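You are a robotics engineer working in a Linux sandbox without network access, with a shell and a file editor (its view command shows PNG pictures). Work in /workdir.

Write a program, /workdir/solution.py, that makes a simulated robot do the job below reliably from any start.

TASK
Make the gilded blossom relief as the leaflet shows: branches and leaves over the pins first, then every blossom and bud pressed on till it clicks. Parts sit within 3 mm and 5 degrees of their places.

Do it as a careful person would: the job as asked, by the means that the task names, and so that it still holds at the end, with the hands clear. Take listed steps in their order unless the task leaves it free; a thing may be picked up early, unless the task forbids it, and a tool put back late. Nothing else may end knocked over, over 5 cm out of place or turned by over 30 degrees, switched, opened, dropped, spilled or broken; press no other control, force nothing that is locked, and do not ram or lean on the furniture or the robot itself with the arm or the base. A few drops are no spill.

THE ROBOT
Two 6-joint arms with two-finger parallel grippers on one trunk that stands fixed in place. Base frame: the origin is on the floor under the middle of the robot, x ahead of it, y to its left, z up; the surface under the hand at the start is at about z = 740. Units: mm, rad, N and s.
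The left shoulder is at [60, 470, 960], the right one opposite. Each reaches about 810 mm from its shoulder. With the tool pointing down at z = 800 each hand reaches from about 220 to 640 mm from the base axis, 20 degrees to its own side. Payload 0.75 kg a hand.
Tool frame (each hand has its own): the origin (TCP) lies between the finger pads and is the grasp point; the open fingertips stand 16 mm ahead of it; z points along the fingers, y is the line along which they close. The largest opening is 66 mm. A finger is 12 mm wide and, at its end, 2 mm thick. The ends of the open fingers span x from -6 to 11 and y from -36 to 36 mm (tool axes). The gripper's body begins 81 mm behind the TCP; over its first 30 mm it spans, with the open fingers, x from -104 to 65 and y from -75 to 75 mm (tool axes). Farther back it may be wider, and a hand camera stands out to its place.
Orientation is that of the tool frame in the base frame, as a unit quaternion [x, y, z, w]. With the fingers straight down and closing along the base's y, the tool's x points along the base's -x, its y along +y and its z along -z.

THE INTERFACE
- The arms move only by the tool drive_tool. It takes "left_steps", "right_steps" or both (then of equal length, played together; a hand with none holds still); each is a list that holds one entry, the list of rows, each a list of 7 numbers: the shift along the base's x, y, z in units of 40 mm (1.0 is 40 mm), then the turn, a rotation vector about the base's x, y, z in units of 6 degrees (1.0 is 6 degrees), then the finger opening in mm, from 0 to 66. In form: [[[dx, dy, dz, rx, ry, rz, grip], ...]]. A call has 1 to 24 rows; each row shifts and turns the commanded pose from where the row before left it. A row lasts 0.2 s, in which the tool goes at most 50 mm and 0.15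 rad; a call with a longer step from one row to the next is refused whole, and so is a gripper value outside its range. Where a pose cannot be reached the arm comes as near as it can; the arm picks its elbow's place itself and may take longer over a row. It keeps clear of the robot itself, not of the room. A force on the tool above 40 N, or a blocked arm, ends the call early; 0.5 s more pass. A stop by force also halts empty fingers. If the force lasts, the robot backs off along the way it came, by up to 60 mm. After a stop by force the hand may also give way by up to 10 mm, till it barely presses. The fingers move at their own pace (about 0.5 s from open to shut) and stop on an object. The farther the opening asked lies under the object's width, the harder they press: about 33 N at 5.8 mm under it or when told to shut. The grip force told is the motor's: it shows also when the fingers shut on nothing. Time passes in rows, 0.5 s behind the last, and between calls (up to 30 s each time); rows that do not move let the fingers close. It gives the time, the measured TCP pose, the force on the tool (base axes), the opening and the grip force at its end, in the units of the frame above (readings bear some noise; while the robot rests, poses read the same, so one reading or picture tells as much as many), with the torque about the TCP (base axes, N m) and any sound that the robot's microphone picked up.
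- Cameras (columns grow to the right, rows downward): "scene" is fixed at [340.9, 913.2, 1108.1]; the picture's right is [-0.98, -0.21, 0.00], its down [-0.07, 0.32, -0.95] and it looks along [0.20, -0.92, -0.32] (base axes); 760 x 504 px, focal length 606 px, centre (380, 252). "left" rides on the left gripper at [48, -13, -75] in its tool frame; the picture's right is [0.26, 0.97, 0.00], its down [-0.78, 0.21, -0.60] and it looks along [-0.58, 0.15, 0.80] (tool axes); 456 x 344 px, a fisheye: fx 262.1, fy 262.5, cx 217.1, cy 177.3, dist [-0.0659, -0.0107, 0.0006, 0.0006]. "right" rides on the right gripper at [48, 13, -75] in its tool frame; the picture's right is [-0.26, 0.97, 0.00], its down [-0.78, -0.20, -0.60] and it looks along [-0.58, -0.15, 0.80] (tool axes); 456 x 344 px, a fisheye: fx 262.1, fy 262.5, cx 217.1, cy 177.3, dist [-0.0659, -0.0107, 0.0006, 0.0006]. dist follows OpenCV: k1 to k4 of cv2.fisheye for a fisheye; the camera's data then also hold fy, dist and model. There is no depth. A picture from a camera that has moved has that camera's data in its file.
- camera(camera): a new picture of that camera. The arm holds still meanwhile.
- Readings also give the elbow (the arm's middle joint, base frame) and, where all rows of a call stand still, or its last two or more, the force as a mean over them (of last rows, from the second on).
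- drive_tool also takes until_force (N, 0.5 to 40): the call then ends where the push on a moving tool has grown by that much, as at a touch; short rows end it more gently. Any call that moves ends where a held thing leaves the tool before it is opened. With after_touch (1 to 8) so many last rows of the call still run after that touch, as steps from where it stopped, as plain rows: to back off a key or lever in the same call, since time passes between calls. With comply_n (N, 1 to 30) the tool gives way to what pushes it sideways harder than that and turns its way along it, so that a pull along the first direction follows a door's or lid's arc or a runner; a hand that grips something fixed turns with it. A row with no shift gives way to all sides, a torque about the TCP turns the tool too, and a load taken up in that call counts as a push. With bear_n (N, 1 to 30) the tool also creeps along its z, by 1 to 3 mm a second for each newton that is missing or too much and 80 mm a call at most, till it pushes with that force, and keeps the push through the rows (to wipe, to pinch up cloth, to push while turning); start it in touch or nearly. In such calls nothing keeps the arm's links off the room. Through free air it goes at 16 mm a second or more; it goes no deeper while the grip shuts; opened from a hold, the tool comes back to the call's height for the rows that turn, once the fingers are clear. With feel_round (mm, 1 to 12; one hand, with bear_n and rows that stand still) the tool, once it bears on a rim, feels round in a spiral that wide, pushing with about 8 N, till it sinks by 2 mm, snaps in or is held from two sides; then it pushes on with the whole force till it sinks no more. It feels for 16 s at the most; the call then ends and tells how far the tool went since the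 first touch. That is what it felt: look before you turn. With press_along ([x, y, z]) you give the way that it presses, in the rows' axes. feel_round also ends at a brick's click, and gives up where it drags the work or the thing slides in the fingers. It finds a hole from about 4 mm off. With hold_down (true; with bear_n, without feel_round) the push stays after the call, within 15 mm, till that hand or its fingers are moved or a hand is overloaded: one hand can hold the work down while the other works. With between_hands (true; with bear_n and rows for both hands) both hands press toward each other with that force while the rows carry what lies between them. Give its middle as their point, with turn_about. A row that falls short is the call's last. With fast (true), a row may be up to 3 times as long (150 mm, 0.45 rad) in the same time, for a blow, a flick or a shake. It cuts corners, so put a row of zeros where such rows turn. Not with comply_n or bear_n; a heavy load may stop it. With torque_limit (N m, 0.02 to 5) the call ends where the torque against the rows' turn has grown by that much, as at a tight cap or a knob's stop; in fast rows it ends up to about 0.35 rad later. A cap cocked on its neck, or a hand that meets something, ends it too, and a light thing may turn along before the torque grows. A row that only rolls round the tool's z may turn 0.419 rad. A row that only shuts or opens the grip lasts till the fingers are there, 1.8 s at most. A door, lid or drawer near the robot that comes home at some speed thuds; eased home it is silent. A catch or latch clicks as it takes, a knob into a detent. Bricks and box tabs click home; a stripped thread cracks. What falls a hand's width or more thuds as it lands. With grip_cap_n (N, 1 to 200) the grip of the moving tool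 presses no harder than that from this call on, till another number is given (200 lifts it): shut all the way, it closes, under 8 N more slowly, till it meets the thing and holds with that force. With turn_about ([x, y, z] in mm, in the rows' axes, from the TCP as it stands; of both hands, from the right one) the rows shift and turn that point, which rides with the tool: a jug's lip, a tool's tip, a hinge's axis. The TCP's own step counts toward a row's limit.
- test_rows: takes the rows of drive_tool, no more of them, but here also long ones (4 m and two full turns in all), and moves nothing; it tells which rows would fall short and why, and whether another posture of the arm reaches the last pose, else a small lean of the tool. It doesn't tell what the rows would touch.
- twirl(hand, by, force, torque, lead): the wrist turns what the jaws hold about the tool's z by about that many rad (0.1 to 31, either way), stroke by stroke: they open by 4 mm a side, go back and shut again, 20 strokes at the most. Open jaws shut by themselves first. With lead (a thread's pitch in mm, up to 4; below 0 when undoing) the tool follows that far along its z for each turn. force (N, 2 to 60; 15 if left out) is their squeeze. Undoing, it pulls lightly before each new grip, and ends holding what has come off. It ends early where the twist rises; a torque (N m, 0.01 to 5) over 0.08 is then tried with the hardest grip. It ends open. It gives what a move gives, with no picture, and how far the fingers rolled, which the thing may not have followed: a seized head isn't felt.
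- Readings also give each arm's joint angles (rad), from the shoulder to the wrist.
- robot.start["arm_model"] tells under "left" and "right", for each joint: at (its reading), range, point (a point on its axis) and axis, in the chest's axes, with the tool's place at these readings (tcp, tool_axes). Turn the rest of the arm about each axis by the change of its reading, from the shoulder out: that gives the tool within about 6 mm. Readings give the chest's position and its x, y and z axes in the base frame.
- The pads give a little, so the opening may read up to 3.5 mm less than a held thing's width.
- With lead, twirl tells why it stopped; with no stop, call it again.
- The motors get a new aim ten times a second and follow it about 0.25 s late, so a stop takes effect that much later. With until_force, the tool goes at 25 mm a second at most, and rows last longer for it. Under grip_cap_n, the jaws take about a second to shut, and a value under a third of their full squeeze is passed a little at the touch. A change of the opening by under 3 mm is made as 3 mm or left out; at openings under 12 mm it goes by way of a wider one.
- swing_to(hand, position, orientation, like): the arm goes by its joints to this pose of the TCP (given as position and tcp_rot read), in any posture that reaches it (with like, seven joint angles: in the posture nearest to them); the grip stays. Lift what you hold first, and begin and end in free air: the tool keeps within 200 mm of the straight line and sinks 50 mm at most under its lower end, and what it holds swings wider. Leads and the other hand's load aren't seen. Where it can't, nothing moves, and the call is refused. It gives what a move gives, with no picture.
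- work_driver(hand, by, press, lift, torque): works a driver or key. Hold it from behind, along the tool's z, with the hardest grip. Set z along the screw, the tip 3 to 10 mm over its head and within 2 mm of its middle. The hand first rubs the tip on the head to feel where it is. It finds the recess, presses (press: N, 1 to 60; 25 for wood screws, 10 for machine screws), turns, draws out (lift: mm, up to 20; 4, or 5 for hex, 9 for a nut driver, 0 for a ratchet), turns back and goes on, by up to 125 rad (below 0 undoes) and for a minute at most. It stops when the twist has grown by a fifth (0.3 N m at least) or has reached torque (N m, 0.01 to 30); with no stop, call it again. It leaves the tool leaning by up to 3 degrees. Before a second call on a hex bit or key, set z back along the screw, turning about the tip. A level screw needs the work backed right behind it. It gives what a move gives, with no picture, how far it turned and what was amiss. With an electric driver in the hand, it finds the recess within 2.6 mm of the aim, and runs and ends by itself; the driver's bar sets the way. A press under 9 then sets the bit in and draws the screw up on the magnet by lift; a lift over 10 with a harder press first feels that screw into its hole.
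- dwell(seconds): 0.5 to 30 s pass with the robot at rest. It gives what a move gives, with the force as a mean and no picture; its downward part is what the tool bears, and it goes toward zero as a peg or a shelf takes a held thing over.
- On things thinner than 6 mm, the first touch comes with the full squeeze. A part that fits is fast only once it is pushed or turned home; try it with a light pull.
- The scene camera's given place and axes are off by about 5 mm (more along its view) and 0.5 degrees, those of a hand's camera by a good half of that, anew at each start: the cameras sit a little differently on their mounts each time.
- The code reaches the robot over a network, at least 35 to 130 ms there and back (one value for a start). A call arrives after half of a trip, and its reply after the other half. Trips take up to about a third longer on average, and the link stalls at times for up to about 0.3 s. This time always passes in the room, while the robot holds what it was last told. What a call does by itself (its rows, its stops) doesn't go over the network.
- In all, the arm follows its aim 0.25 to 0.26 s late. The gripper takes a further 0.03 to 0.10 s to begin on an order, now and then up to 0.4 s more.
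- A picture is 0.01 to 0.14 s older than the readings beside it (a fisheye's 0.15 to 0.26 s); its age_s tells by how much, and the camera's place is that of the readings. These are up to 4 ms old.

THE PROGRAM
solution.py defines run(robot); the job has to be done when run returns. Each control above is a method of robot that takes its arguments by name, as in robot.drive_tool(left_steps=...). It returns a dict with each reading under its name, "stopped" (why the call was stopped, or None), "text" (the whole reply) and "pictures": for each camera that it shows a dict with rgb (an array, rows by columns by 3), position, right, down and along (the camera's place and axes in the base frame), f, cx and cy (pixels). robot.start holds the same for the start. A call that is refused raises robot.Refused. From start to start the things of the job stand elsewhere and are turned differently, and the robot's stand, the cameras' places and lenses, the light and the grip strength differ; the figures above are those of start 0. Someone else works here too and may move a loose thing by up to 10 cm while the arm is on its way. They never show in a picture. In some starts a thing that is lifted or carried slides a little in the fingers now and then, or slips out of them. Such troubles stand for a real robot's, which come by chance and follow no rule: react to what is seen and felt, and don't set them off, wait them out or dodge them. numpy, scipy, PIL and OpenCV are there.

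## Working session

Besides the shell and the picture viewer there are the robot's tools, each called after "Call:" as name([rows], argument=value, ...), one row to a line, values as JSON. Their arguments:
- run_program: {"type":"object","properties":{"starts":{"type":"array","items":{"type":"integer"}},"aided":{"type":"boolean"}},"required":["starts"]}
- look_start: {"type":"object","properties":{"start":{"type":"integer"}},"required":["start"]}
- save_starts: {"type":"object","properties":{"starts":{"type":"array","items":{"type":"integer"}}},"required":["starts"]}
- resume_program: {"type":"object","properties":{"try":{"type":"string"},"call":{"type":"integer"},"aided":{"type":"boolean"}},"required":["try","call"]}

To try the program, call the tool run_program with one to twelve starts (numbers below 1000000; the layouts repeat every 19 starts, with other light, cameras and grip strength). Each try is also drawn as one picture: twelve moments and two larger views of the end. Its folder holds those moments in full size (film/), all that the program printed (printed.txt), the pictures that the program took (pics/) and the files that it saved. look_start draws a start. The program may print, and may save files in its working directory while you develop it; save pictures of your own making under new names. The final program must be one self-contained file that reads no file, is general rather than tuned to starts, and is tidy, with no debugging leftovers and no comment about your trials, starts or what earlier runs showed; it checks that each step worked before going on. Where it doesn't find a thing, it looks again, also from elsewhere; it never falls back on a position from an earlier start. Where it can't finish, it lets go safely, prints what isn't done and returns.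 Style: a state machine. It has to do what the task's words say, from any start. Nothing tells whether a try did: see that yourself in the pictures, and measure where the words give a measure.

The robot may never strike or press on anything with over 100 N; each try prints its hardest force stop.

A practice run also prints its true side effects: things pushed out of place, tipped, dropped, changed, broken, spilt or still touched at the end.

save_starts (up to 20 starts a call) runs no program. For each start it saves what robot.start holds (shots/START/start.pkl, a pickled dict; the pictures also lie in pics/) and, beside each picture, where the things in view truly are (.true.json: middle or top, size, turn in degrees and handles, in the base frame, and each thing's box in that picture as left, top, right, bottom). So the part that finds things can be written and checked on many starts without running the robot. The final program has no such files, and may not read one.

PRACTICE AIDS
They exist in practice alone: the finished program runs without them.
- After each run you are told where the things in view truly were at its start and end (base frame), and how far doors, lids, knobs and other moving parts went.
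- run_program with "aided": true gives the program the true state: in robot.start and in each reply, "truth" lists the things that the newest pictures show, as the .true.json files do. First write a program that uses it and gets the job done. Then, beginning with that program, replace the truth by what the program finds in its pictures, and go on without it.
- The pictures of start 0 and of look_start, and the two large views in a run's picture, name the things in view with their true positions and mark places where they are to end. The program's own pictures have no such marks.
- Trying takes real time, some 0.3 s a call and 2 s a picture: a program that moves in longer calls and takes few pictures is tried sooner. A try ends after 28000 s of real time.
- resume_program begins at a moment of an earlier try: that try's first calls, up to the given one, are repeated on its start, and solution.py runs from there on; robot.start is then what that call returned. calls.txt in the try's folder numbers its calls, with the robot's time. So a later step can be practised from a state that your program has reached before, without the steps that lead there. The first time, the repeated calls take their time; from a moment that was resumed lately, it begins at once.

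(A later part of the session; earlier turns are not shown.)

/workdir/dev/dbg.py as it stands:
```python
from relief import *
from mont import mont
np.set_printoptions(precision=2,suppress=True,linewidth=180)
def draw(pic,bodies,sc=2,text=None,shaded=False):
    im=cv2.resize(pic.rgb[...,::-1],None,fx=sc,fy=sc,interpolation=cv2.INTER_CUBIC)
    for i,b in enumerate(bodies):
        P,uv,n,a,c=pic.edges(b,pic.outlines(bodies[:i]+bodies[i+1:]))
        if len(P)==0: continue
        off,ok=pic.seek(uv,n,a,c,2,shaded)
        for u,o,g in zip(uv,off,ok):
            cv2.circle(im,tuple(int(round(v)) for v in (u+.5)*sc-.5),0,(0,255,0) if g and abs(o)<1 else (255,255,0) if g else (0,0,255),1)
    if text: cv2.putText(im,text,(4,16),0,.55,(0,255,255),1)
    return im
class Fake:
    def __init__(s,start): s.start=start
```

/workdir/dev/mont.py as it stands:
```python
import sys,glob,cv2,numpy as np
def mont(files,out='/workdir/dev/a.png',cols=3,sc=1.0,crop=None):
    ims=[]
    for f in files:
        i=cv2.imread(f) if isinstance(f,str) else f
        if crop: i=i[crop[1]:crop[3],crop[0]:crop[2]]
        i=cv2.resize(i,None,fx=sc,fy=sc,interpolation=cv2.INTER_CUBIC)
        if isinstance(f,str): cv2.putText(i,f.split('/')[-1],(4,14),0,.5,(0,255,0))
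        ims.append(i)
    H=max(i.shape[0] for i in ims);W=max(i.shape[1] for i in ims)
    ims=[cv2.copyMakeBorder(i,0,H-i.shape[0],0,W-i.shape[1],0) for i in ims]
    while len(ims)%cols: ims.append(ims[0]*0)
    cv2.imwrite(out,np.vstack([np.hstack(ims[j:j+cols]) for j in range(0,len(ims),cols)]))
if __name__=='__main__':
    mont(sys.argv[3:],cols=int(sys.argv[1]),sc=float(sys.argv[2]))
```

View /workdir/runs/055_start421/film.png

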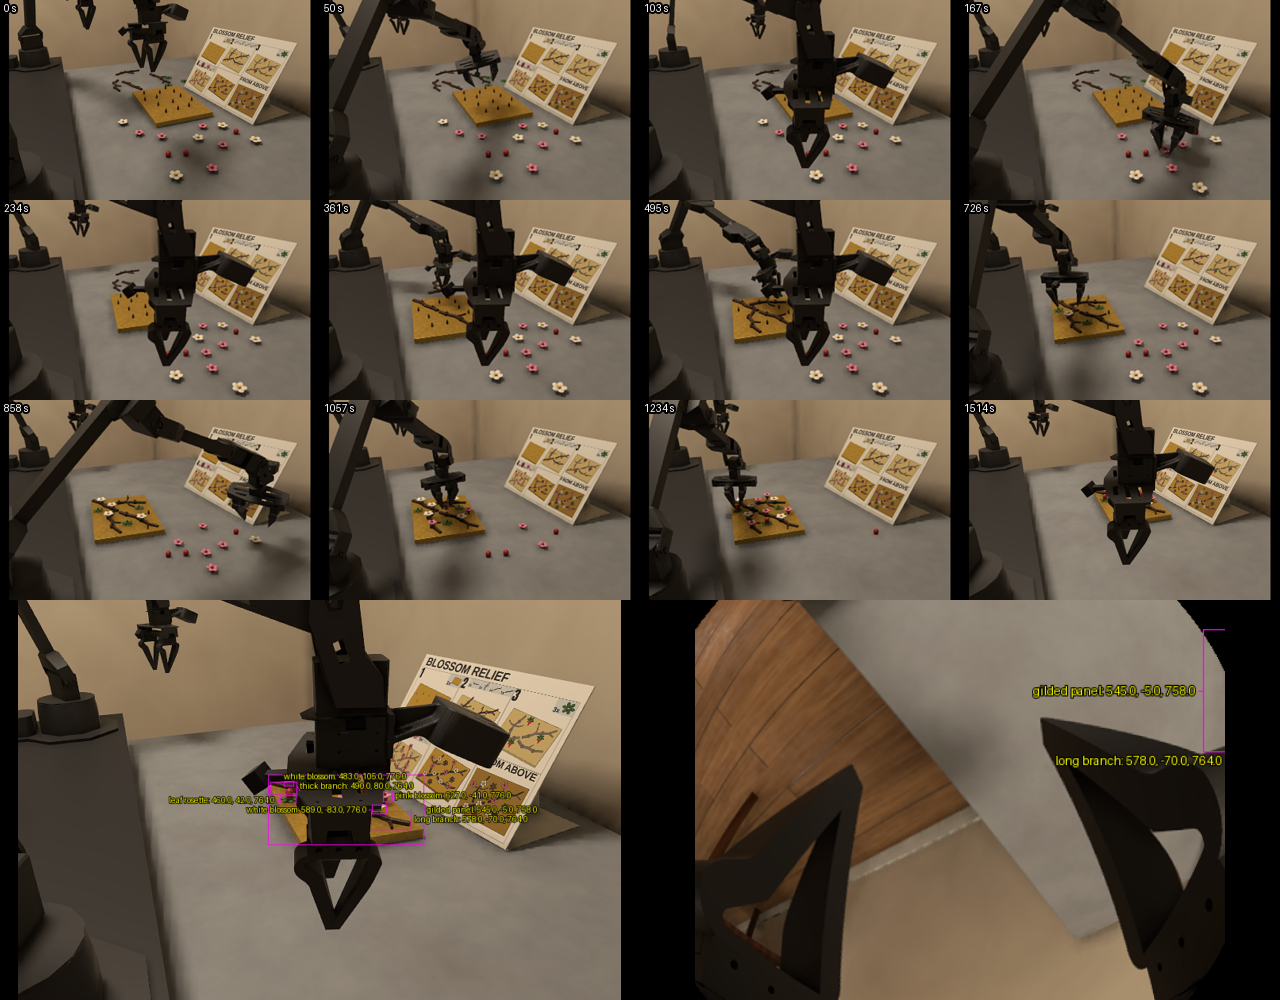

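View /workdir/runs/055_start423/film.png

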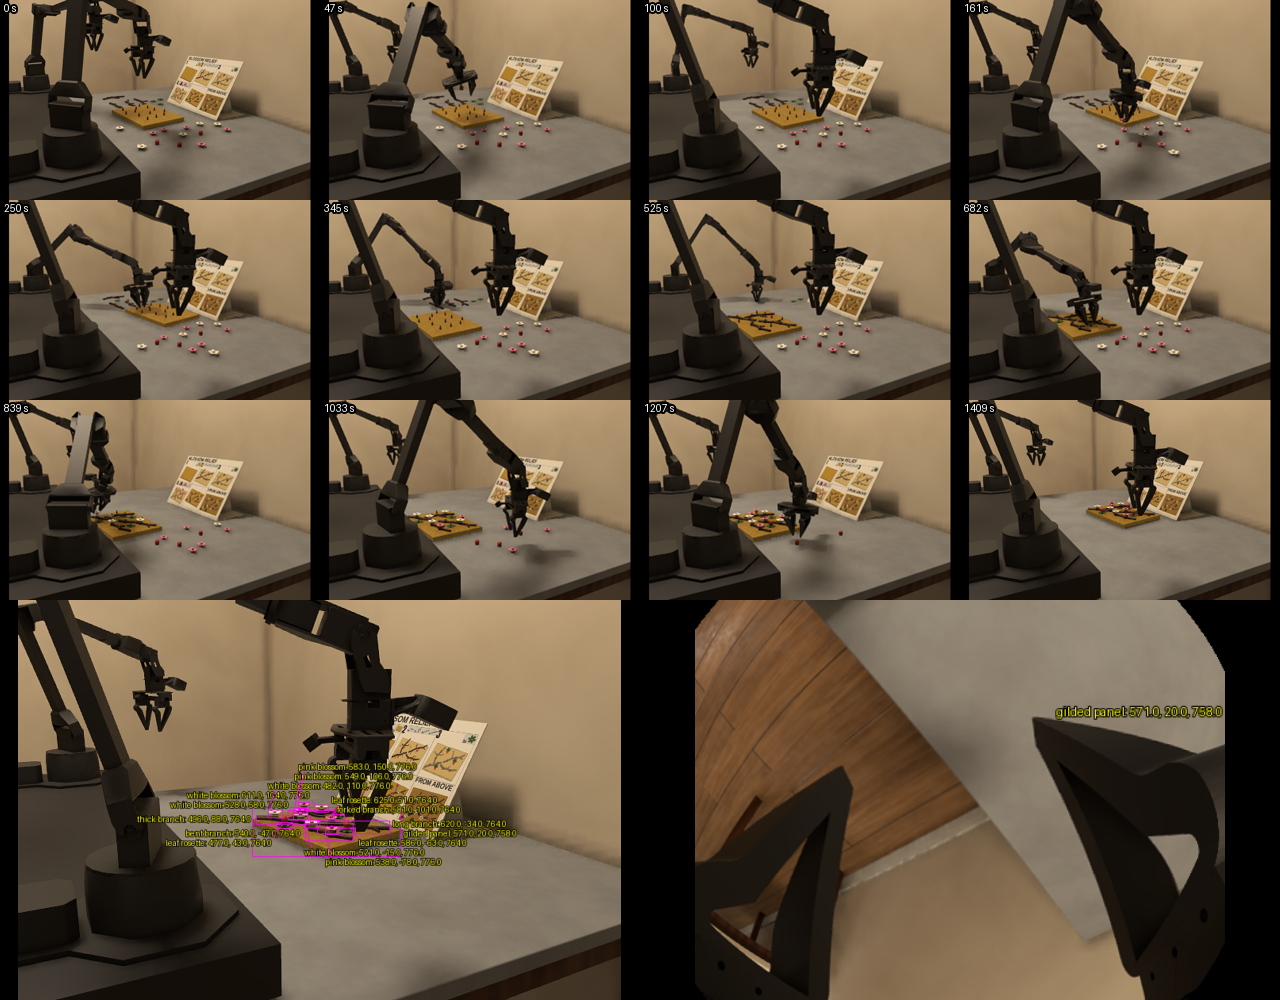

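```bash
cd /workdir/dev; python3 mont.py 2 0.8 ../runs/055_start423/film/00_0s.png ../runs/055_start423/film/01_47s.png; cat src/e_scene.py
```

```text
# ---------------------------------------------------------------- what is known of the table

# Ways in which a part may slide in the fingers: a lean, a turn, and shifts along the tool's x and z.
SLIDES = np.vstack([np.zeros(4), np.diag([.25, .2, 4, 4]), -np.diag([.25, .2, 4, 4])])


class Part:
    """A loose part with its pose in the base frame. It is `known` once it has been seen from near by."""

    def __init__(self, kind, pose, known=False):
        self.kind, self.pose, self.known, self.floor = kind, pose, known, pose[2, 3]


class Place:
    """Where a part belongs, in the panel's axes; `filled` is the pose in which a part has been seen there."""

    def __init__(self, kind, u, v, z):
        self.kind, self.pose = kind, shift(u, v, z)
        self.filled, self.clicked, self.presses = None, False, 0

    def sits_on(self, pin):
        return norm(self.kind.holes + self.pose[:2, 3] - pin).min() < 1

    def __str__(self):
        return '%s at (%.0f, %.0f)' % (self.kind.name, *self.pose[:2, 3])


class Hold:
    """A part's pose in the tool's axes. A picture tells its depth badly, so fits start from an anchor."""

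    def __init__(self, kind, pose):
        self.kind, self.pose, self.anchor, self.depth_doubt, self.gauged = kind, pose, pose, 1., False

    def see(self, pose):
        """Takes a fitted pose; a part that has slid gets a new anchor."""
        slide = untwist(inv(self.anchor) @ pose)
        if norm(slide[:3]) > .06 or norm(slide[3:]) > 3:
            self.anchor, self.depth_doubt, self.gauged = pose, 1.5, False
        self.pose = pose

    def gauge(self, eye, lower_by):
        """Moves the part along the line of sight, since a touch has shown it to be that much lower."""
        ray = apply(inv(self.pose), eye) - [0, 0, self.kind.level]
        self.pose = self.anchor = self.pose @ shift(-lower_by * ray / ray[2])
        self.depth_doubt, self.gauged = .15, True


class View:
    """A picture, with the arm's angles when it was taken and, once found, the panel's pose as it shows it."""

    def __init__(self, arm, picture):
        self.arm, self.picture, self.angles = arm, picture, arm.angles
        self.panel = None

    @property
    def camera(self):
        return self.arm.camera(self.angles)


class Scene:
    """A Kalman filter over both arms' errors and the panel's pose, and a list of the loose parts."""

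    PANEL_AT = slice(24, 28)
    ARM_DOUBT = np.r_[[.012] * 3, [.045] * 3, [.007] * 3, [2.5] * 3]
    ARM_NOISE = np.r_[[.0007] * 3, [.0015] * 3, [.0005] * 3, [.15] * 3]

    def __init__(self, arms):
        self.state = np.r_[np.zeros(24), 520, 0, 740, 0]
        self.doubt = spread(self.ARM_DOUBT, self.ARM_DOUBT, 1, 1, 1.5, .01)
        self.share = {arm: slice(12 * n, 12 * n + 12) for n, arm in enumerate(arms)}
        for arm in arms:
            arm.errors = self.state[self.share[arm]]
        self.panel_known, self.creep, self.parts = False, (0, 0), []
        self.places = [Place(kind, *kind.middle, FACE) for kind in BRANCHES]
        self.places += [Place(LEAF, u, v, FACE) for u, v in LEAF_PINS]
        self.places += [Place(kind, u, v, SHOULDER) for kind, pins in
                        ((BUD, LEAF_PINS), (PINK, PINK_PINS), (WHITE, WHITE_PINS)) for u, v in pins]

    @property
    def panel(self):
        return flat(*self.state[self.PANEL_AT])

    @property
    def table(self):
        return self.state[26]

    def relief(self, without=None):
        """The panel with what lies on it, as solids in the panel's axes."""
        return PANEL.solids + [solid for place in self.places if place.filled is not None and place is not without
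                               for solid in moved(place.kind.solids, place.filled)]

    def loosen_panel(self, distance, angle, pose=None):
        """Allows for the panel having moved, to a given pose if that is known."""
        self.doubt[self.PANEL_AT, self.PANEL_AT] += spread(distance, distance, 0, angle)
        if pose is not None:
            self.state[[24, 25, 27]] = pose[0, 3], pose[1, 3], yaw_of(pose)

    def view(self, arm, picture):
        """Blots the fingers out of a new picture; the first pictures also tell where they are."""
        if arm.opening > 60 and len(arm.finger_fits) < 7:
            arm.find_fingers(picture)
        picture.hide((finger_solids(arm.opening), arm.fingers), 3)
        return View(arm, picture)

    def forecast(self, view, body):
        """A body's pose in the camera's axes, how it hangs on the state, and the doubt about it."""
        def seen(state):
            return inv(view.arm.camera(view.angles, state[self.share[view.arm]])) @ body(state)

        pose, slopes = seen(self.state), np.zeros((6, 28))
        for k in np.r_[self.share[view.arm], self.PANEL_AT]:
            slopes[:, k] = untwist(inv(pose) @ seen(self.state + 1e-5 * np.eye(28)[k])) / 1e-5
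        noise = slopes[:, self.share[view.arm]] * self.ARM_NOISE
        return pose, slopes, slopes @ self.doubt @ slopes.T + noise @ noise.T

    def settle_waists(self):
        """Takes the waists' errors as known, since one arm's views can't tell them from the panel's pose."""
        for k in (0, 12):
            self.doubt -= np.outer(self.doubt[k], self.doubt[k]) / (self.doubt[k, k] + 1e-9)
        self.creep = .7, .003

    def find_panel(self, view, others=(), anywhere=True):
        """Fits the panel to a view, where it was or else anywhere, and learns from that."""
        self.loosen_panel(*self.creep)
        solids = self.relief()
        match = self.fit_panel(view, self.panel, solids, others) if self.panel_known else Match(None, None)
        if match.score < .75 and anywhere:
            found = view.picture.candidates(PANEL, view.camera, self.table, (450, 0), 280, 2)
            poses = [pose @ turn for _, pose in found for turn in PANEL.turns]
            if self.panel_known:
                poses.append(self.panel)
            best = max((self.fit_panel(view, pose, solids, others, 50) for pose in poses),
                       key=lambda rival: rival.merit, default=match)
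            if best.merit > max(1.3 * match.merit, 45) and best.score > .55:
                match, self.panel_known = best, True
                self.loosen_panel(50, .5, view.camera @ match.pose)
        if match.score < .5 or match.agreeing < 30:
            return False
        before = self.state.copy()
        for _ in range(2):
            guess, slopes, doubt = self.forecast(view, lambda state: flat(*state[self.PANEL_AT]))
            gain = self.doubt @ slopes.T @ np.linalg.inv(doubt)
            self.state[:] = before + gain @ (untwist(inv(guess) @ match.pose) + slopes @ (self.state - before))
        self.doubt -= gain @ (doubt - match.covariance) @ gain.T
        self.doubt = (self.doubt + self.doubt.T) / 2
        view.panel = view.camera @ match.pose
        return True

    def fit_panel(self, view, pose, solids, others, slack=0):
        """Fits the panel near a pose; the slack is in mm, on top of the filter's doubt."""
        offset = inv(self.panel) @ pose
        guess, _, doubt = self.forecast(view, lambda state: flat(*state[self.PANEL_AT]) @ offset)
        doubt += spread(0, 0, slack / 100, slack, slack, 0)
        pixels = 3 * view.picture.focal[0] * np.sqrt(np.trace(doubt[3:, 3:]) + 1e4 * doubt[2, 2]) / norm(guess[:3, 3])
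        return view.picture.match(solids, guess, doubt, others, max(6, pixels))

    def fit_part(self, view, kind, pose, others, widest, shaded=False):
        """Fits a part that lies level near the given pose."""
        guess, _, doubt = self.forecast(view, lambda state: shift(0, 0, state[26] - self.table) @ pose)
        doubt += spread([.004 if kind is kind.upright else .03] * 2, .001 if kind is BUD else .15, 6, 6, .2)
        return view.picture.match(kind.solids, guess, doubt, others, widest, shaded)

    def things(self, camera, without=None):
        """The panel and the loose parts, as bodies in a camera's axes."""
        return [(self.relief(), inv(camera) @ self.panel)] + [(part.kind.solids, inv(camera) @ part.pose)
                                                              for part in self.parts if part is not without]

    def refit(self, view, part, least):
        """Finds a loose part again from near by; tells whether it still lies there."""
        kind, others, pose = part.kind, self.things(view.camera, part), part.pose
        if kind is not kind.upright:
            pose = flat(*pose[:2, 3], part.floor, yaw_of(pose))
        turns = (0, .33, -.33) if kind in (LEAF, PINK, WHITE) else (0,)
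        limits = {False: least, True: least if self.on_panel(pose[:3, 3]) else .8}
        for shaded, turn in product(limits, turns):
            match = self.fit_part(view, kind, pose @ frame(rz(turn * kind.period)), others, 16, shaded)
            if match.score > limits[shaded]:
                part.pose, part.known = view.camera @ match.pose, True
                return True
        return False

    def guess_fallen(self, view, kind, middle, half):
        """Rough poses for a part that may lie any way up, on the table or the panel, the likeliest first."""
        picture, camera, guesses = view.picture, view.camera, []
        for solids, pose in self.things(camera):
            picture.hide(([solid for solid in solids if solid.colour == kind.colour], pose), 1)
        for lying, raised in product(attitudes(kind), (False, True)):
            floor, side = (self.table + (FACE + 3), 1) if raised else (self.table, -1)
            if self.on_panel(np.r_[middle[:2], 0], side * half) != raised:
                continue
            for score, pose in picture.candidates(lying, camera, floor, middle, half, 4, True):
                point = pose[:3, 3]
                if (norm(point[:2] - middle[:2]) < 1.2 * half and self.on_panel(point, side * 15) == raised
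                        and within_table(point)):
                    guesses.append((-score, lying, pose))
        return [guess[1:] for guess in sorted(guesses, key=first)]

    def find_fallen(self, views, kind, middle, half):
        """Matches in the base frame for a fallen part, each fitted to the views in turn; the best come first."""
        others, centre, matches = {view: self.things(view.camera) for view in views}, shift(0, 0, kind.level), []
        for order in permutations(views):
            for lying, pose in self.guess_fallen(order[0], kind, middle, half)[:32 // len(views)]:
                solids, pose = moved(lying.solids, inv(lying.attitude @ centre)), pose @ lying.attitude @ centre
                doubt, fits = spread([.15 if kind in BRANCHES else .3] * 3, [5] * 3), {}
                for view in order + order[:-1]:
                    widest = 4 if fits else 10
                    fits[view] = view.picture.match(solids, inv(view.camera) @ pose, doubt, others[view], widest)
                    pose, doubt = view.camera @ fits[view].pose, fits[view].covariance + spread([.01] * 3, [.7] * 3)
                pose = pose @ inv(centre)
                if self.may_lie(kind, pose):
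                    agreeing, visible = np.sum([(fit.agreeing, fit.visible) for fit in fits.values()], 0)
                    matches.append(Match(pose, doubt, agreeing, visible))
        return sorted(matches, key=lambda match: -match.merit)

    def gap_under(self, kind, pose):
        points = apply(pose, kind.skin)
        return (points[:, 2] - self.table - FACE * self.on_panel(points, -3)).min()

    def may_lie(self, kind, pose):
        """Whether a part rests on something at a pose, and isn't a known one seen twice."""
        twins = [part.pose @ part.kind.attitude for part in self.parts if part.kind.upright is kind]
        twins += [self.panel @ place.filled for place in self.places if place.kind is kind and place.filled is not None]
        gaps = [norm(apply(twin - pose, kind.level * UP)) for twin in twins]
        return -8 < self.gap_under(kind, pose) < 20 and min(gaps, default=np.inf) > 12

    def add_fallen(self, kind, pose):
        """Adds a loose part in any attitude; one that seems to hover just over its floor is set down on it."""
        gap = self.gap_under(kind, pose)
        if gap < 2.5:
            pose = shift(0, 0, -gap) @ pose
        if lean_of(pose) < 6 * DEG and pose[2, 3] < self.table + 5:
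            self.parts.append(Part(kind, flat(*pose[:2, 3], self.table, yaw_of(pose)), True))
        else:
            tumbled = Tumbled(kind, pose[:3, :3])
            self.parts.append(Part(tumbled, pose @ inv(tumbled.attitude), True))

    def carry_along(self, before):
        """Loose parts on the panel go with it."""
        for part in self.parts:
            if (abs((inv(before) @ part.pose)[:2, 3]) < HALF_PANEL).all():
                part.pose = self.panel @ inv(before) @ part.pose

    def check_place(self, view, place):
        """Fits the part on a place and tells whether it sits down on its pins; its turn is noted."""
        if view.panel is None:
            return False
        kind, panel = place.kind, inv(view.camera) @ view.panel
        seat = place.pose @ frame(rz(round(yaw_of(place.filled) / kind.period) * kind.period))
        doubt = spread(.03, .03, 1e-3 if kind is BUD else .05, 1, 1, 2)
        match = view.picture.match(kind.solids, panel @ seat, doubt, [(self.relief(place), panel)])
        error = inv(panel @ seat) @ match.pose
        if (match.score < .55 or match.agreeing < 25 or norm(error[:2, 3]) > 2.5 or abs(error[2, 3]) > 3
                or lean_of(error) > 4 * DEG):
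            return False
        place.filled = seat if kind in BRANCHES else seat @ frame(rz(yaw_of(error)))
        return True

    def fit_held(self, view, hold):
        """Fits a part between the fingers, near where it was gripped or, if it has slid, farther off."""
        def fit(tool_twist, slack, depth, widest):
            guess = view.arm.fingers @ shift(middle) @ twist(np.array(tool_twist, float)) @ shift(-middle) @ hold.anchor
            doubt = spread(np.array([.03, .03, 1e-3 if kind is BUD else .03, 1.5, 1.5]) * slack, depth)
            return view.picture.match(kind.solids, guess, doubt, behind, widest, shaded=True)

        kind = hold.kind
        middle = apply(hold.anchor, [0, 0, kind.level]) if kind not in BRANCHES else TIP
        behind = [(self.relief(), inv(view.camera) @ self.panel)]
        match = fit([0] * 6, 1, hold.depth_doubt, 6)
        if match.score < .75:
            rivals = [fit([0, lean, turn, x, 0, z], 3, 3, 10) for lean, turn, x, z in SLIDES]
            best = max(rivals, key=lambda rival: rival.merit)
            match = best if best.merit > 1.15 * match.merit else match
        if match.score > .45:
            hold.see(inv(view.arm.fingers) @ match.pose)
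        return match.score > .45

    def on_panel(self, point, margin=0.):
        return (abs(apply(inv(self.panel), point)[..., :2]) < HALF_PANEL + margin).all(-1)

    def fast(self, place):
        """Whether the part on a place has clicked home, or lies under one that has."""
        return any(other.clicked and place.sits_on(other.pose[:2, 3]) for other in self.places)

    def tumbled(self):
        return [part for part in self.parts if part.kind is not part.kind.upright]

    def find_parts(self, view, middle, kinds=KINDS, half=240):
        """Updates the list of loose parts from a square of the table; gives those that were seen."""
        picture, camera, found = view.picture, view.camera, []
        panel = [(PANEL.solids[:1], inv(camera) @ self.panel)]
        for kind in kinds:
            for _, rough in picture.candidates(kind, camera, self.table, middle, half, 2 if kind in BRANCHES else 7):
                distance = norm(rough[:3, 3] - camera[:3, 3])
                if self.on_panel(rough[:3, 3]) or not within_table(rough[:3, 3]) or distance > 480:
                    continue
                match = self.fit_part(view, kind, rough, panel, 10 if distance < 220 else 6)
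                outline = picture.focal[0] / distance * (330 if kind in BRANCHES else 2 * np.pi * kind.radius) / 1.6
                least = (.65, .45) if kind in BRANCHES else (.45, .25)
                if match.score > least[0] and match.agreeing > least[1] * outline:
                    found.append((match.score * match.merit / outline, Part(kind, camera @ match.pose)))
        seen = []
        for _, part in sorted(found, key=lambda pair: -pair[0]):
            if not any(overlap(part, other) for other in seen + self.tumbled()):
                seen.append(part)
        for old in list(self.parts):
            sought = old.kind in kinds and (abs(old.pose[:2, 3] - middle[:2]) < half).all()
            if (sought and in_plain_view(view, old)) or any(overlap(old, part) for part in seen):
                self.parts.remove(old)
        self.parts += seen
        return seen


def in_plain_view(view, part):
    """Whether a part lies so near and so well within a picture that it can't be overlooked."""
    points = apply(inv(view.camera) @ part.pose, np.c_[part.kind.discs[:, :2], part.kind.discs[:, 3] / 2])
    return norm(points).max() < 330 and all(view.picture.shows(view.picture.project(points + off)).all()
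                                            for off in np.vstack([np.eye(3), -np.eye(3)]) * 14)


def within_table(point):
    return 185 < point[0] < 900 and abs(point[1]) < 680


def discs_of(kind, pose):
    """A thing's covering discs in the base frame: x, y, radius, top."""
    tops = apply(pose, kind.discs[:, [0, 1, 3]])
    return np.c_[tops[:, :2], kind.discs[:, 2], tops[:, 2]]


def overlap(a, b):
    """Whether two parts must be the same one."""
    these, those = discs_of(a.kind, a.pose), discs_of(b.kind, b.pose)
    near = norm(these[:, None, :2] - those[None, :, :2]) < .7 * (these[:, None, 2] + those[None, :, 2])
    return max(near.any(0).mean(), near.any(1).mean()) > .3 or (a.kind.upright is b.kind.upright in BRANCHES)
```

View /workdir/dev/a.png

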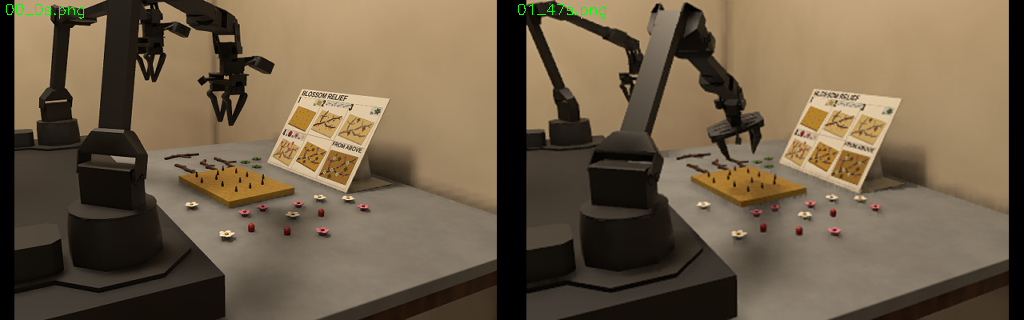

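```bash
cd /workdir/dev; ls ../runs/055_start423/film; python3 mont.py 2 0.9 ../runs/055_start423/film/0[0-5]_*.png
```

```text
00_0s.png
01_47s.png
02_100s.png
03_161s.png
04_250s.png
05_345s.png
06_525s.png
07_682s.png
08_839s.png
09_1033s.png
10_1207s.png
11_1409s.png
```

View /workdir/dev/a.png

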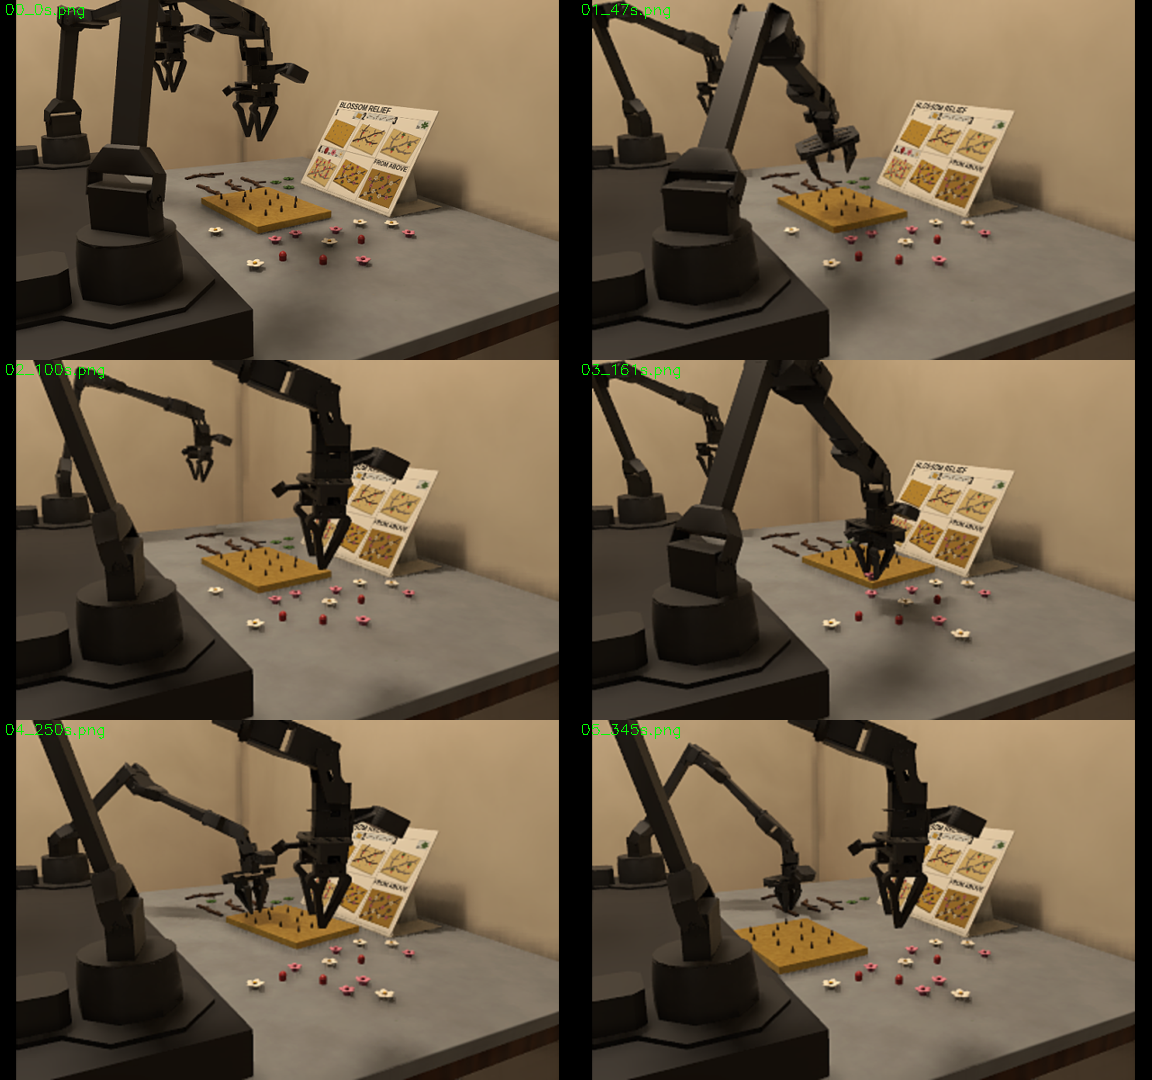

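```bash
cd /workdir/dev; ls ../runs/055_start421/pics | grep png | sort -n | wc -l; ls ../runs/055_start421/pics | sort -n | tail -8; cat ../runs/055_start421/pics/$(ls ../runs/055_start421/pics | sort -n | grep json | tail -1); cat tracer.py; cat f2.py
```

```text
192
1307_right.json
1307_right.png
1324_right.json
1324_right.png
1327_right.json
1327_right.png
1342_right.json
1342_right.png
{"position": [452.3, -72.8, 963.2], "right": [-0.4168, 0.8889, 0.1897], "down": [0.6021, 0.1137, 0.7903], "along": [0.6809, 0.4436, -0.5827], "f": 262.1, "cx": 217.1, "cy": 177.3, "fy": 262.5, "dist": [-0.0659, -0.0107, 0.0006, 0.0006], "model": "fisheye", "age_s": 0.198}"""dev only: logs what the job does"""
import pickle,time,copy,sys,os
from dbg import *
import relief as R
from rec import Rec,folder
STATES='calibrate search hunt drag plan_rake rake plan_pull slide choose pick carry align gauge insert fasten withdraw check press_home reopen set_down recover inspect put_back plan_push finish'.split()
f2=lambda v,n=1:'['+' '.join('%.*f'%(n,x) for x in np.ravel(v))+']'
six=lambda P:f2(untwist(P)*[57.3,57.3,57.3,1,1,1])
class T: job=None; rec=None; k=0; fits=[]; nudges=[]; ms=[]; out=None
def log(*a): print(*a,file=T.out,flush=True)
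def wrapm(cls,name,after=None,before=None):
    f=getattr(cls,name)
    def g(s,*a,**k):
        b=before(s,*a,**k) if before else None
        r=f(s,*a,**k)
        if after: after(s,r,b,*a,**k)
        return r
    g.__name__=name; setattr(cls,name,g)
def mark(view,body,shaded=False): view.marks=getattr(view,'marks',[])+[(body,shaded)]
def flush():
    v=getattr(T,'view',None)
    if v is not None:
        m=getattr(v,'marks',[]); cv2.imwrite('v%03d.jpg'%v.k,draw(v.picture,[b for b,_ in m],text='%d %s'%(v.k,v.state),shaded=any(s for _,s in m)),[1,88]); T.view=None
def install():
    def st(name):
        def b(j): T.state=name; name in('choose','rake','plan_pull','plan_push','recover','hunt','align','press_home','check') and not os.path.exists('ck/%d.pkl'%T.rec.n) and checkpoint(j,name); e=j.errand; log('%s #%d t%.0f sb%d'%(name.upper(),T.rec.n,T.rec.last['clock'],j.setbacks),*([e.arm.side,e.kind.name,f2(e.part.pose[:3,3],0),'tilt %.0f'%(e.grip.tilt/DEG),'->',e.place or ('upright' if e.spot is None else f2(e.spot[:2,3],0)),*(['lean %.0f w %.0f cost %.1f'%(lean_of(e.part.kind.attitude)/DEG,e.grip.width,e.grip.cost)] if e.part.kind is not e.part.kind.upright else [])] if name=='pick' else [j.stroke.arm.side,j.stroke.handle,f2(j.stroke.move,0),'from',f2(j.scene.state[24:]*[1,1,1,57.3]),'expect',f2(j.stroke.poses[-1][:2,3]),round(yaw_of(j.stroke.poses[-1])/DEG),'tilt %.0f'%(180-lean_of(j.stroke.tool)/DEG)] if name=='slide' else []))
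        wrapm(R.Job,name,before=b)
    for n in STATES+getattr(T,'more',[]):
        if hasattr(R.Job,n): st(n)
    def a(s,v,b,*x): flush(); T.k+=1; v.k=T.k; v.state=T.state; v.call=T.rec.n; T.view=v
    wrapm(R.Scene,'view',a)
    def a(s,r,b,view,others=(),anywhere=True):
        if r: mark(view,(s.relief(),inv(view.camera)@view.panel))
        if not r or b is None or apart(b,view.panel)>2 or T.state in('calibrate','slide') or T.last.score<.75: log('  v%d panel'%view.k,r,'%.2f %d'%(T.last.score,T.last.agreeing),f2(s.state[24:]*[1,1,1,57.3]),six(inv(b)@view.panel) if r else '',f2(view.arm.errors[:6]/DEG) if T.state=='calibrate' else '')
    wrapm(R.Scene,'find_panel',a,lambda s,*x,**k:setattr(T,'last',Match(None,None)) or s.panel)
    def a(s,r,b,*x,**k): T.last=max(T.last,r,key=lambda m:m.merit)
    wrapm(R.Scene,'fit_panel',a)
    def a(s,r,b,*x,**k): T.m=r; T.ms.append(r)
    wrapm(R.Picture,'match',a)
    def a(s,r,b,view,*x,**k):
        for p in r: mark(view,(p.kind.solids,inv(view.camera)@p.pose))
        log('  v%d parts'%view.k,' '.join(p.kind.name[:2] for p in r),'missing',[k.name[:2] for k in T.job.missing()],len(s.parts))
    wrapm(R.Scene,'find_parts',a)
    def a(s,r,b,view,part,least): mark(view,(part.kind.solids,T.m.pose)); log('  v%d refit'%view.k,r,'%.2f %d'%(T.m.score,T.m.agreeing),six(inv(b)@part.pose))
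    wrapm(R.Scene,'refit',a,lambda s,v,p,least:p.pose)
    def a(s,r,b,views,kind,middle,half):
        if r: mark(views[-1],(kind.bared,inv(views[-1].camera)@r[0].pose))
        ms=[]
        for m in r:
            if all(norm(m.pose[:3,2]-o.pose[:3,2])>.35 or apart(m.pose,o.pose)>10 for o in ms): ms.append(m)
        log('  v%d fallen%d %s:'%(views[-1].k,len(views),kind.name),' | '.join('%.2f %d %s lean %.0f'%(m.score,m.agreeing,f2(m.pose[:3,3]-[0,0,s.table],0),lean_of(m.pose)/DEG) for m in ms[:2]))
    wrapm(R.Scene,'find_fallen',a)
    def a(s,r,b,kind,P):
        p=s.parts[-1]; mid=apply(P,[0,0,kind.level])
        near=sorted([t for t in T.rec.truth or [] if t['name']==kind.name],key=lambda t:norm(np.array(t['centre'])[:2]-mid[:2]))[:1]
        log('  ADDED',p.kind.name,f2(mid,0),'lean %.0f'%(lean_of(P)/DEG),'floor %.1f'%(p.pose[2,3]-s.table),'panel' if s.on_panel(mid) else '',*['TRUE %s tilt %s'%(f2(t['centre'],0),t.get('tilt')) for t in near])
    wrapm(R.Scene,'add_fallen',a)
    def a(s,r,b,errand,hold):
        if errand.part.kind is not errand.part.kind.upright or lean_of(r[0]@hold.pose)>.05: log('    landing',f2(errand.spot[:3,3],0),'n',len(r),'tilt %.0f'%(180-lean_of(r[0])/DEG),'lean %.0f'%(lean_of(r[0]@hold.pose)/DEG),f2(errand.arm.angles_for(r[0]),2))
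    wrapm(R.Planner,'landing',a)
    def a(s,r,b,view,hold):
        m=max(T.ms,key=lambda m:m.merit); P=view.arm.fingers@hold.pose; kind=hold.kind
        mark(view,(kind.solids,P),True); log('  v%d held %.2f %d w%.1f%s'%(view.k,m.score,m.agreeing,view.arm.opening,'*'*(len(T.ms)>1)),six(inv(b)@hold.pose))
        T.fits.append(dict(what='held',state=T.state,k=view.k,call=view.call,kind=kind.name,pose=P,before=view.arm.fingers@b,fingers=view.arm.fingers,opening=view.arm.opening,panel=inv(view.camera)@s.panel,filled=[p.filled for p in s.places],seat=T.job.seat))
    wrapm(R.Scene,'fit_held',a,lambda s,v,h:setattr(T,'ms',[]) or h.pose)
    wrapm(R.Hold,'gauge',lambda s,r,b,eye,by:log('    gauged %.1f'%by))
    def a(s,r,b,view,place):
        if view.panel is None: return
        P=inv(view.camera)@view.panel; e=inv(P@place.pose)@T.m.pose; e=frame(rz(-round(yaw_of(e)/place.kind.period)*place.kind.period))@e if 0 else e@frame(rz(-round(yaw_of(e)/place.kind.period)*place.kind.period))
        if T.state!='inspect': mark(view,(place.kind.solids,T.m.pose))
        if T.state!='inspect' or not r: log('  v%d check'%view.k,place,r,'%.2f %d'%(T.m.score,T.m.agreeing),six(e))
        T.fits.append(dict(what='check',k=view.k,call=view.call,kind=place.kind.name,place=s.places.index(place),good=r,pose=T.m.pose,error=e,score=T.m.score,fingers=view.arm.fingers,opening=view.arm.opening,panel=P,filled=[p.filled for p in s.places]))
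    wrapm(R.Scene,'check_place',a)
    def where(j):
        if j.hold is None or j.seat is None or T.state=='set_down': return ''
        e=inv(j.panel)@j.arm.tool()@j.hold.pose; d=j.panel[:3,:3]@(e[:3,3]-j.seat[:3,3]); d=rz(-j.arm.bearing(j.arm.tool()[:3,3]))@d
        return f2([d[0],d[1],e[2,3]])
    def a(s,r,b,step,point=TIP,free=True,**k):
        T.nudges.append(dict(side=s.side,state=T.state,free=free,step=step,went=apply(s.tool(),point)-b[0],angles=b[1],aim=b[2],angles1=s.angles,aim1=s.aim,point=point,force=s.force,call=T.rec.n))
        if T.state=='set_down' and not free: T.trail.append('F'+f2(s.force,0))
        if T.state in('insert','gauge'): T.trail.append(where(T.job)+('' if free else 'F%.0f'%s.force[2]))
        if T.state=='slide' and not free: T.trail.append(f2(s.force,0)+'w%.0f'%s.opening)
    wrapm(R.Arm,'nudge',a,lambda s,step,point=TIP,*x,**k:(apply(s.tool(),point),s.angles,s.aim))
    def a(s,r,b,force,point=TIP):
        if force: T.trail.append('P%d%s%s%s'%(force,where(T.job),f2(s.force,0),'!' if s.clicked else ''))
        elif T.trail: log('   ',*T.trail); T.trail=[]
    wrapm(R.Arm,'press',a)
    wrapm(R.Job,'let_go',before=lambda s,**k:s.errand.place and T.state=='fasten' and T.trail.append('end'+where(s)))
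    def a(s,r,b,goal,tol,point=TIP,*x,**k):
        if T.state=='rake': log('    rake settle',f2(s.arm.miss(goal,point)),f2(s.arm.force))
        if not r: log('    settle failed',f2(s.arm.miss(goal,point)),s.arm.halted,f2(s.arm.force))
    wrapm(R.Job,'settle',a)
    def a(s,r,b,w):
        if w==0: log('    shut',s.opening)
    wrapm(R.Arm,'set_grip',a)
    def a(s,r,b,tools,*x,**k):
        if T.state in('rake',): log('    move end',f2(s.miss(tools[-1])),f2(s.force),s.halted,'w%.1f'%s.opening)
    wrapm(R.Arm,'move',a)
    T.trail=[]; T.state='start'
class Pk(pickle.Pickler):
    def persistent_id(s,o):
        if type(o) is R.Kind: return ('k',o.name)
        if isinstance(o,Rec): return ('r',)
class Un(pickle.Unpickler):
    def persistent_load(s,i): return T.rec if i[0]=='r' else {k.name:k for k in R.KINDS+[R.PANEL]}[i[1]]
def checkpoint(j,name):
    os.makedirs('ck',exist_ok=True); Pk(open('ck/%d.pkl'%T.rec.n,'wb')).dump((j,name,T.k))
def restore(run,call):
    import glob
    j,name,T.k=Un(open(folder(run)+'/ck/%d.pkl'%call,'rb')).load(); T.rec.n=T.rec.first=call
    for a in j.arms: a.errors=j.scene.state[j.scene.share[a]]
    new=R.Job.__new__(R.Job); return j,name
def go(j,state):
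    first=j.calibrate; j.calibrate=lambda:(delattr(j,'calibrate'),getattr(j,state))[1]; j.run()
def run(robot,setup=None,resume=None):
    T.out=open('trace.txt','w'); install(); T.rec=Rec(robot,log); t=time.time()
    if resume: T.job,name=restore(*resume); setup=setup or (lambda j:go(j,name))
    else: T.job=R.Job(T.rec)
    try:
        (setup or R.Job.run)(T.job)
    finally:
        flush(); T.rec.save(); pickle.dump((T.fits,T.nudges),open('fits.pkl','wb')); print('calls',T.rec.n,'views',T.k,'clock',T.rec.last['clock'],'cpu %.0f'%time.process_time(),'wall %.0f'%(time.time()-t))
import tracer
from tracer import *
import sys
def load(run,call):
    j,name,k=Un(open(folder(run)+'/ck/%d.pkl'%call,'rb')).load()
    for a in j.arms: a.errors=j.scene.state[j.scene.share[a]]
    return j,name
if __name__=='__main__':
    j,name=load('026_start7',1797); print(name)
    for part in j.scene.tumbled():
        take=j.planner.taking(part); put=np.array([g.righting for g in grips_for(part.kind)])
        print(part.kind.name,part.pose[:3,3].round(),lean_of(part.kind.attitude)/DEG,len(put),take.min(),put.min())
        for g,t,p in zip(grips_for(part.kind),take.T,put):
            if p<np.inf or t.min()<10: print('  tilt %.0f head %.0f w %.0f sp %.0f'%(g.tilt/DEG,np.arctan2(-g.tool[1,0],-g.tool[0,0])/DEG,g.width,g.opening-g.width),t.round(1),round(p,1))
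```

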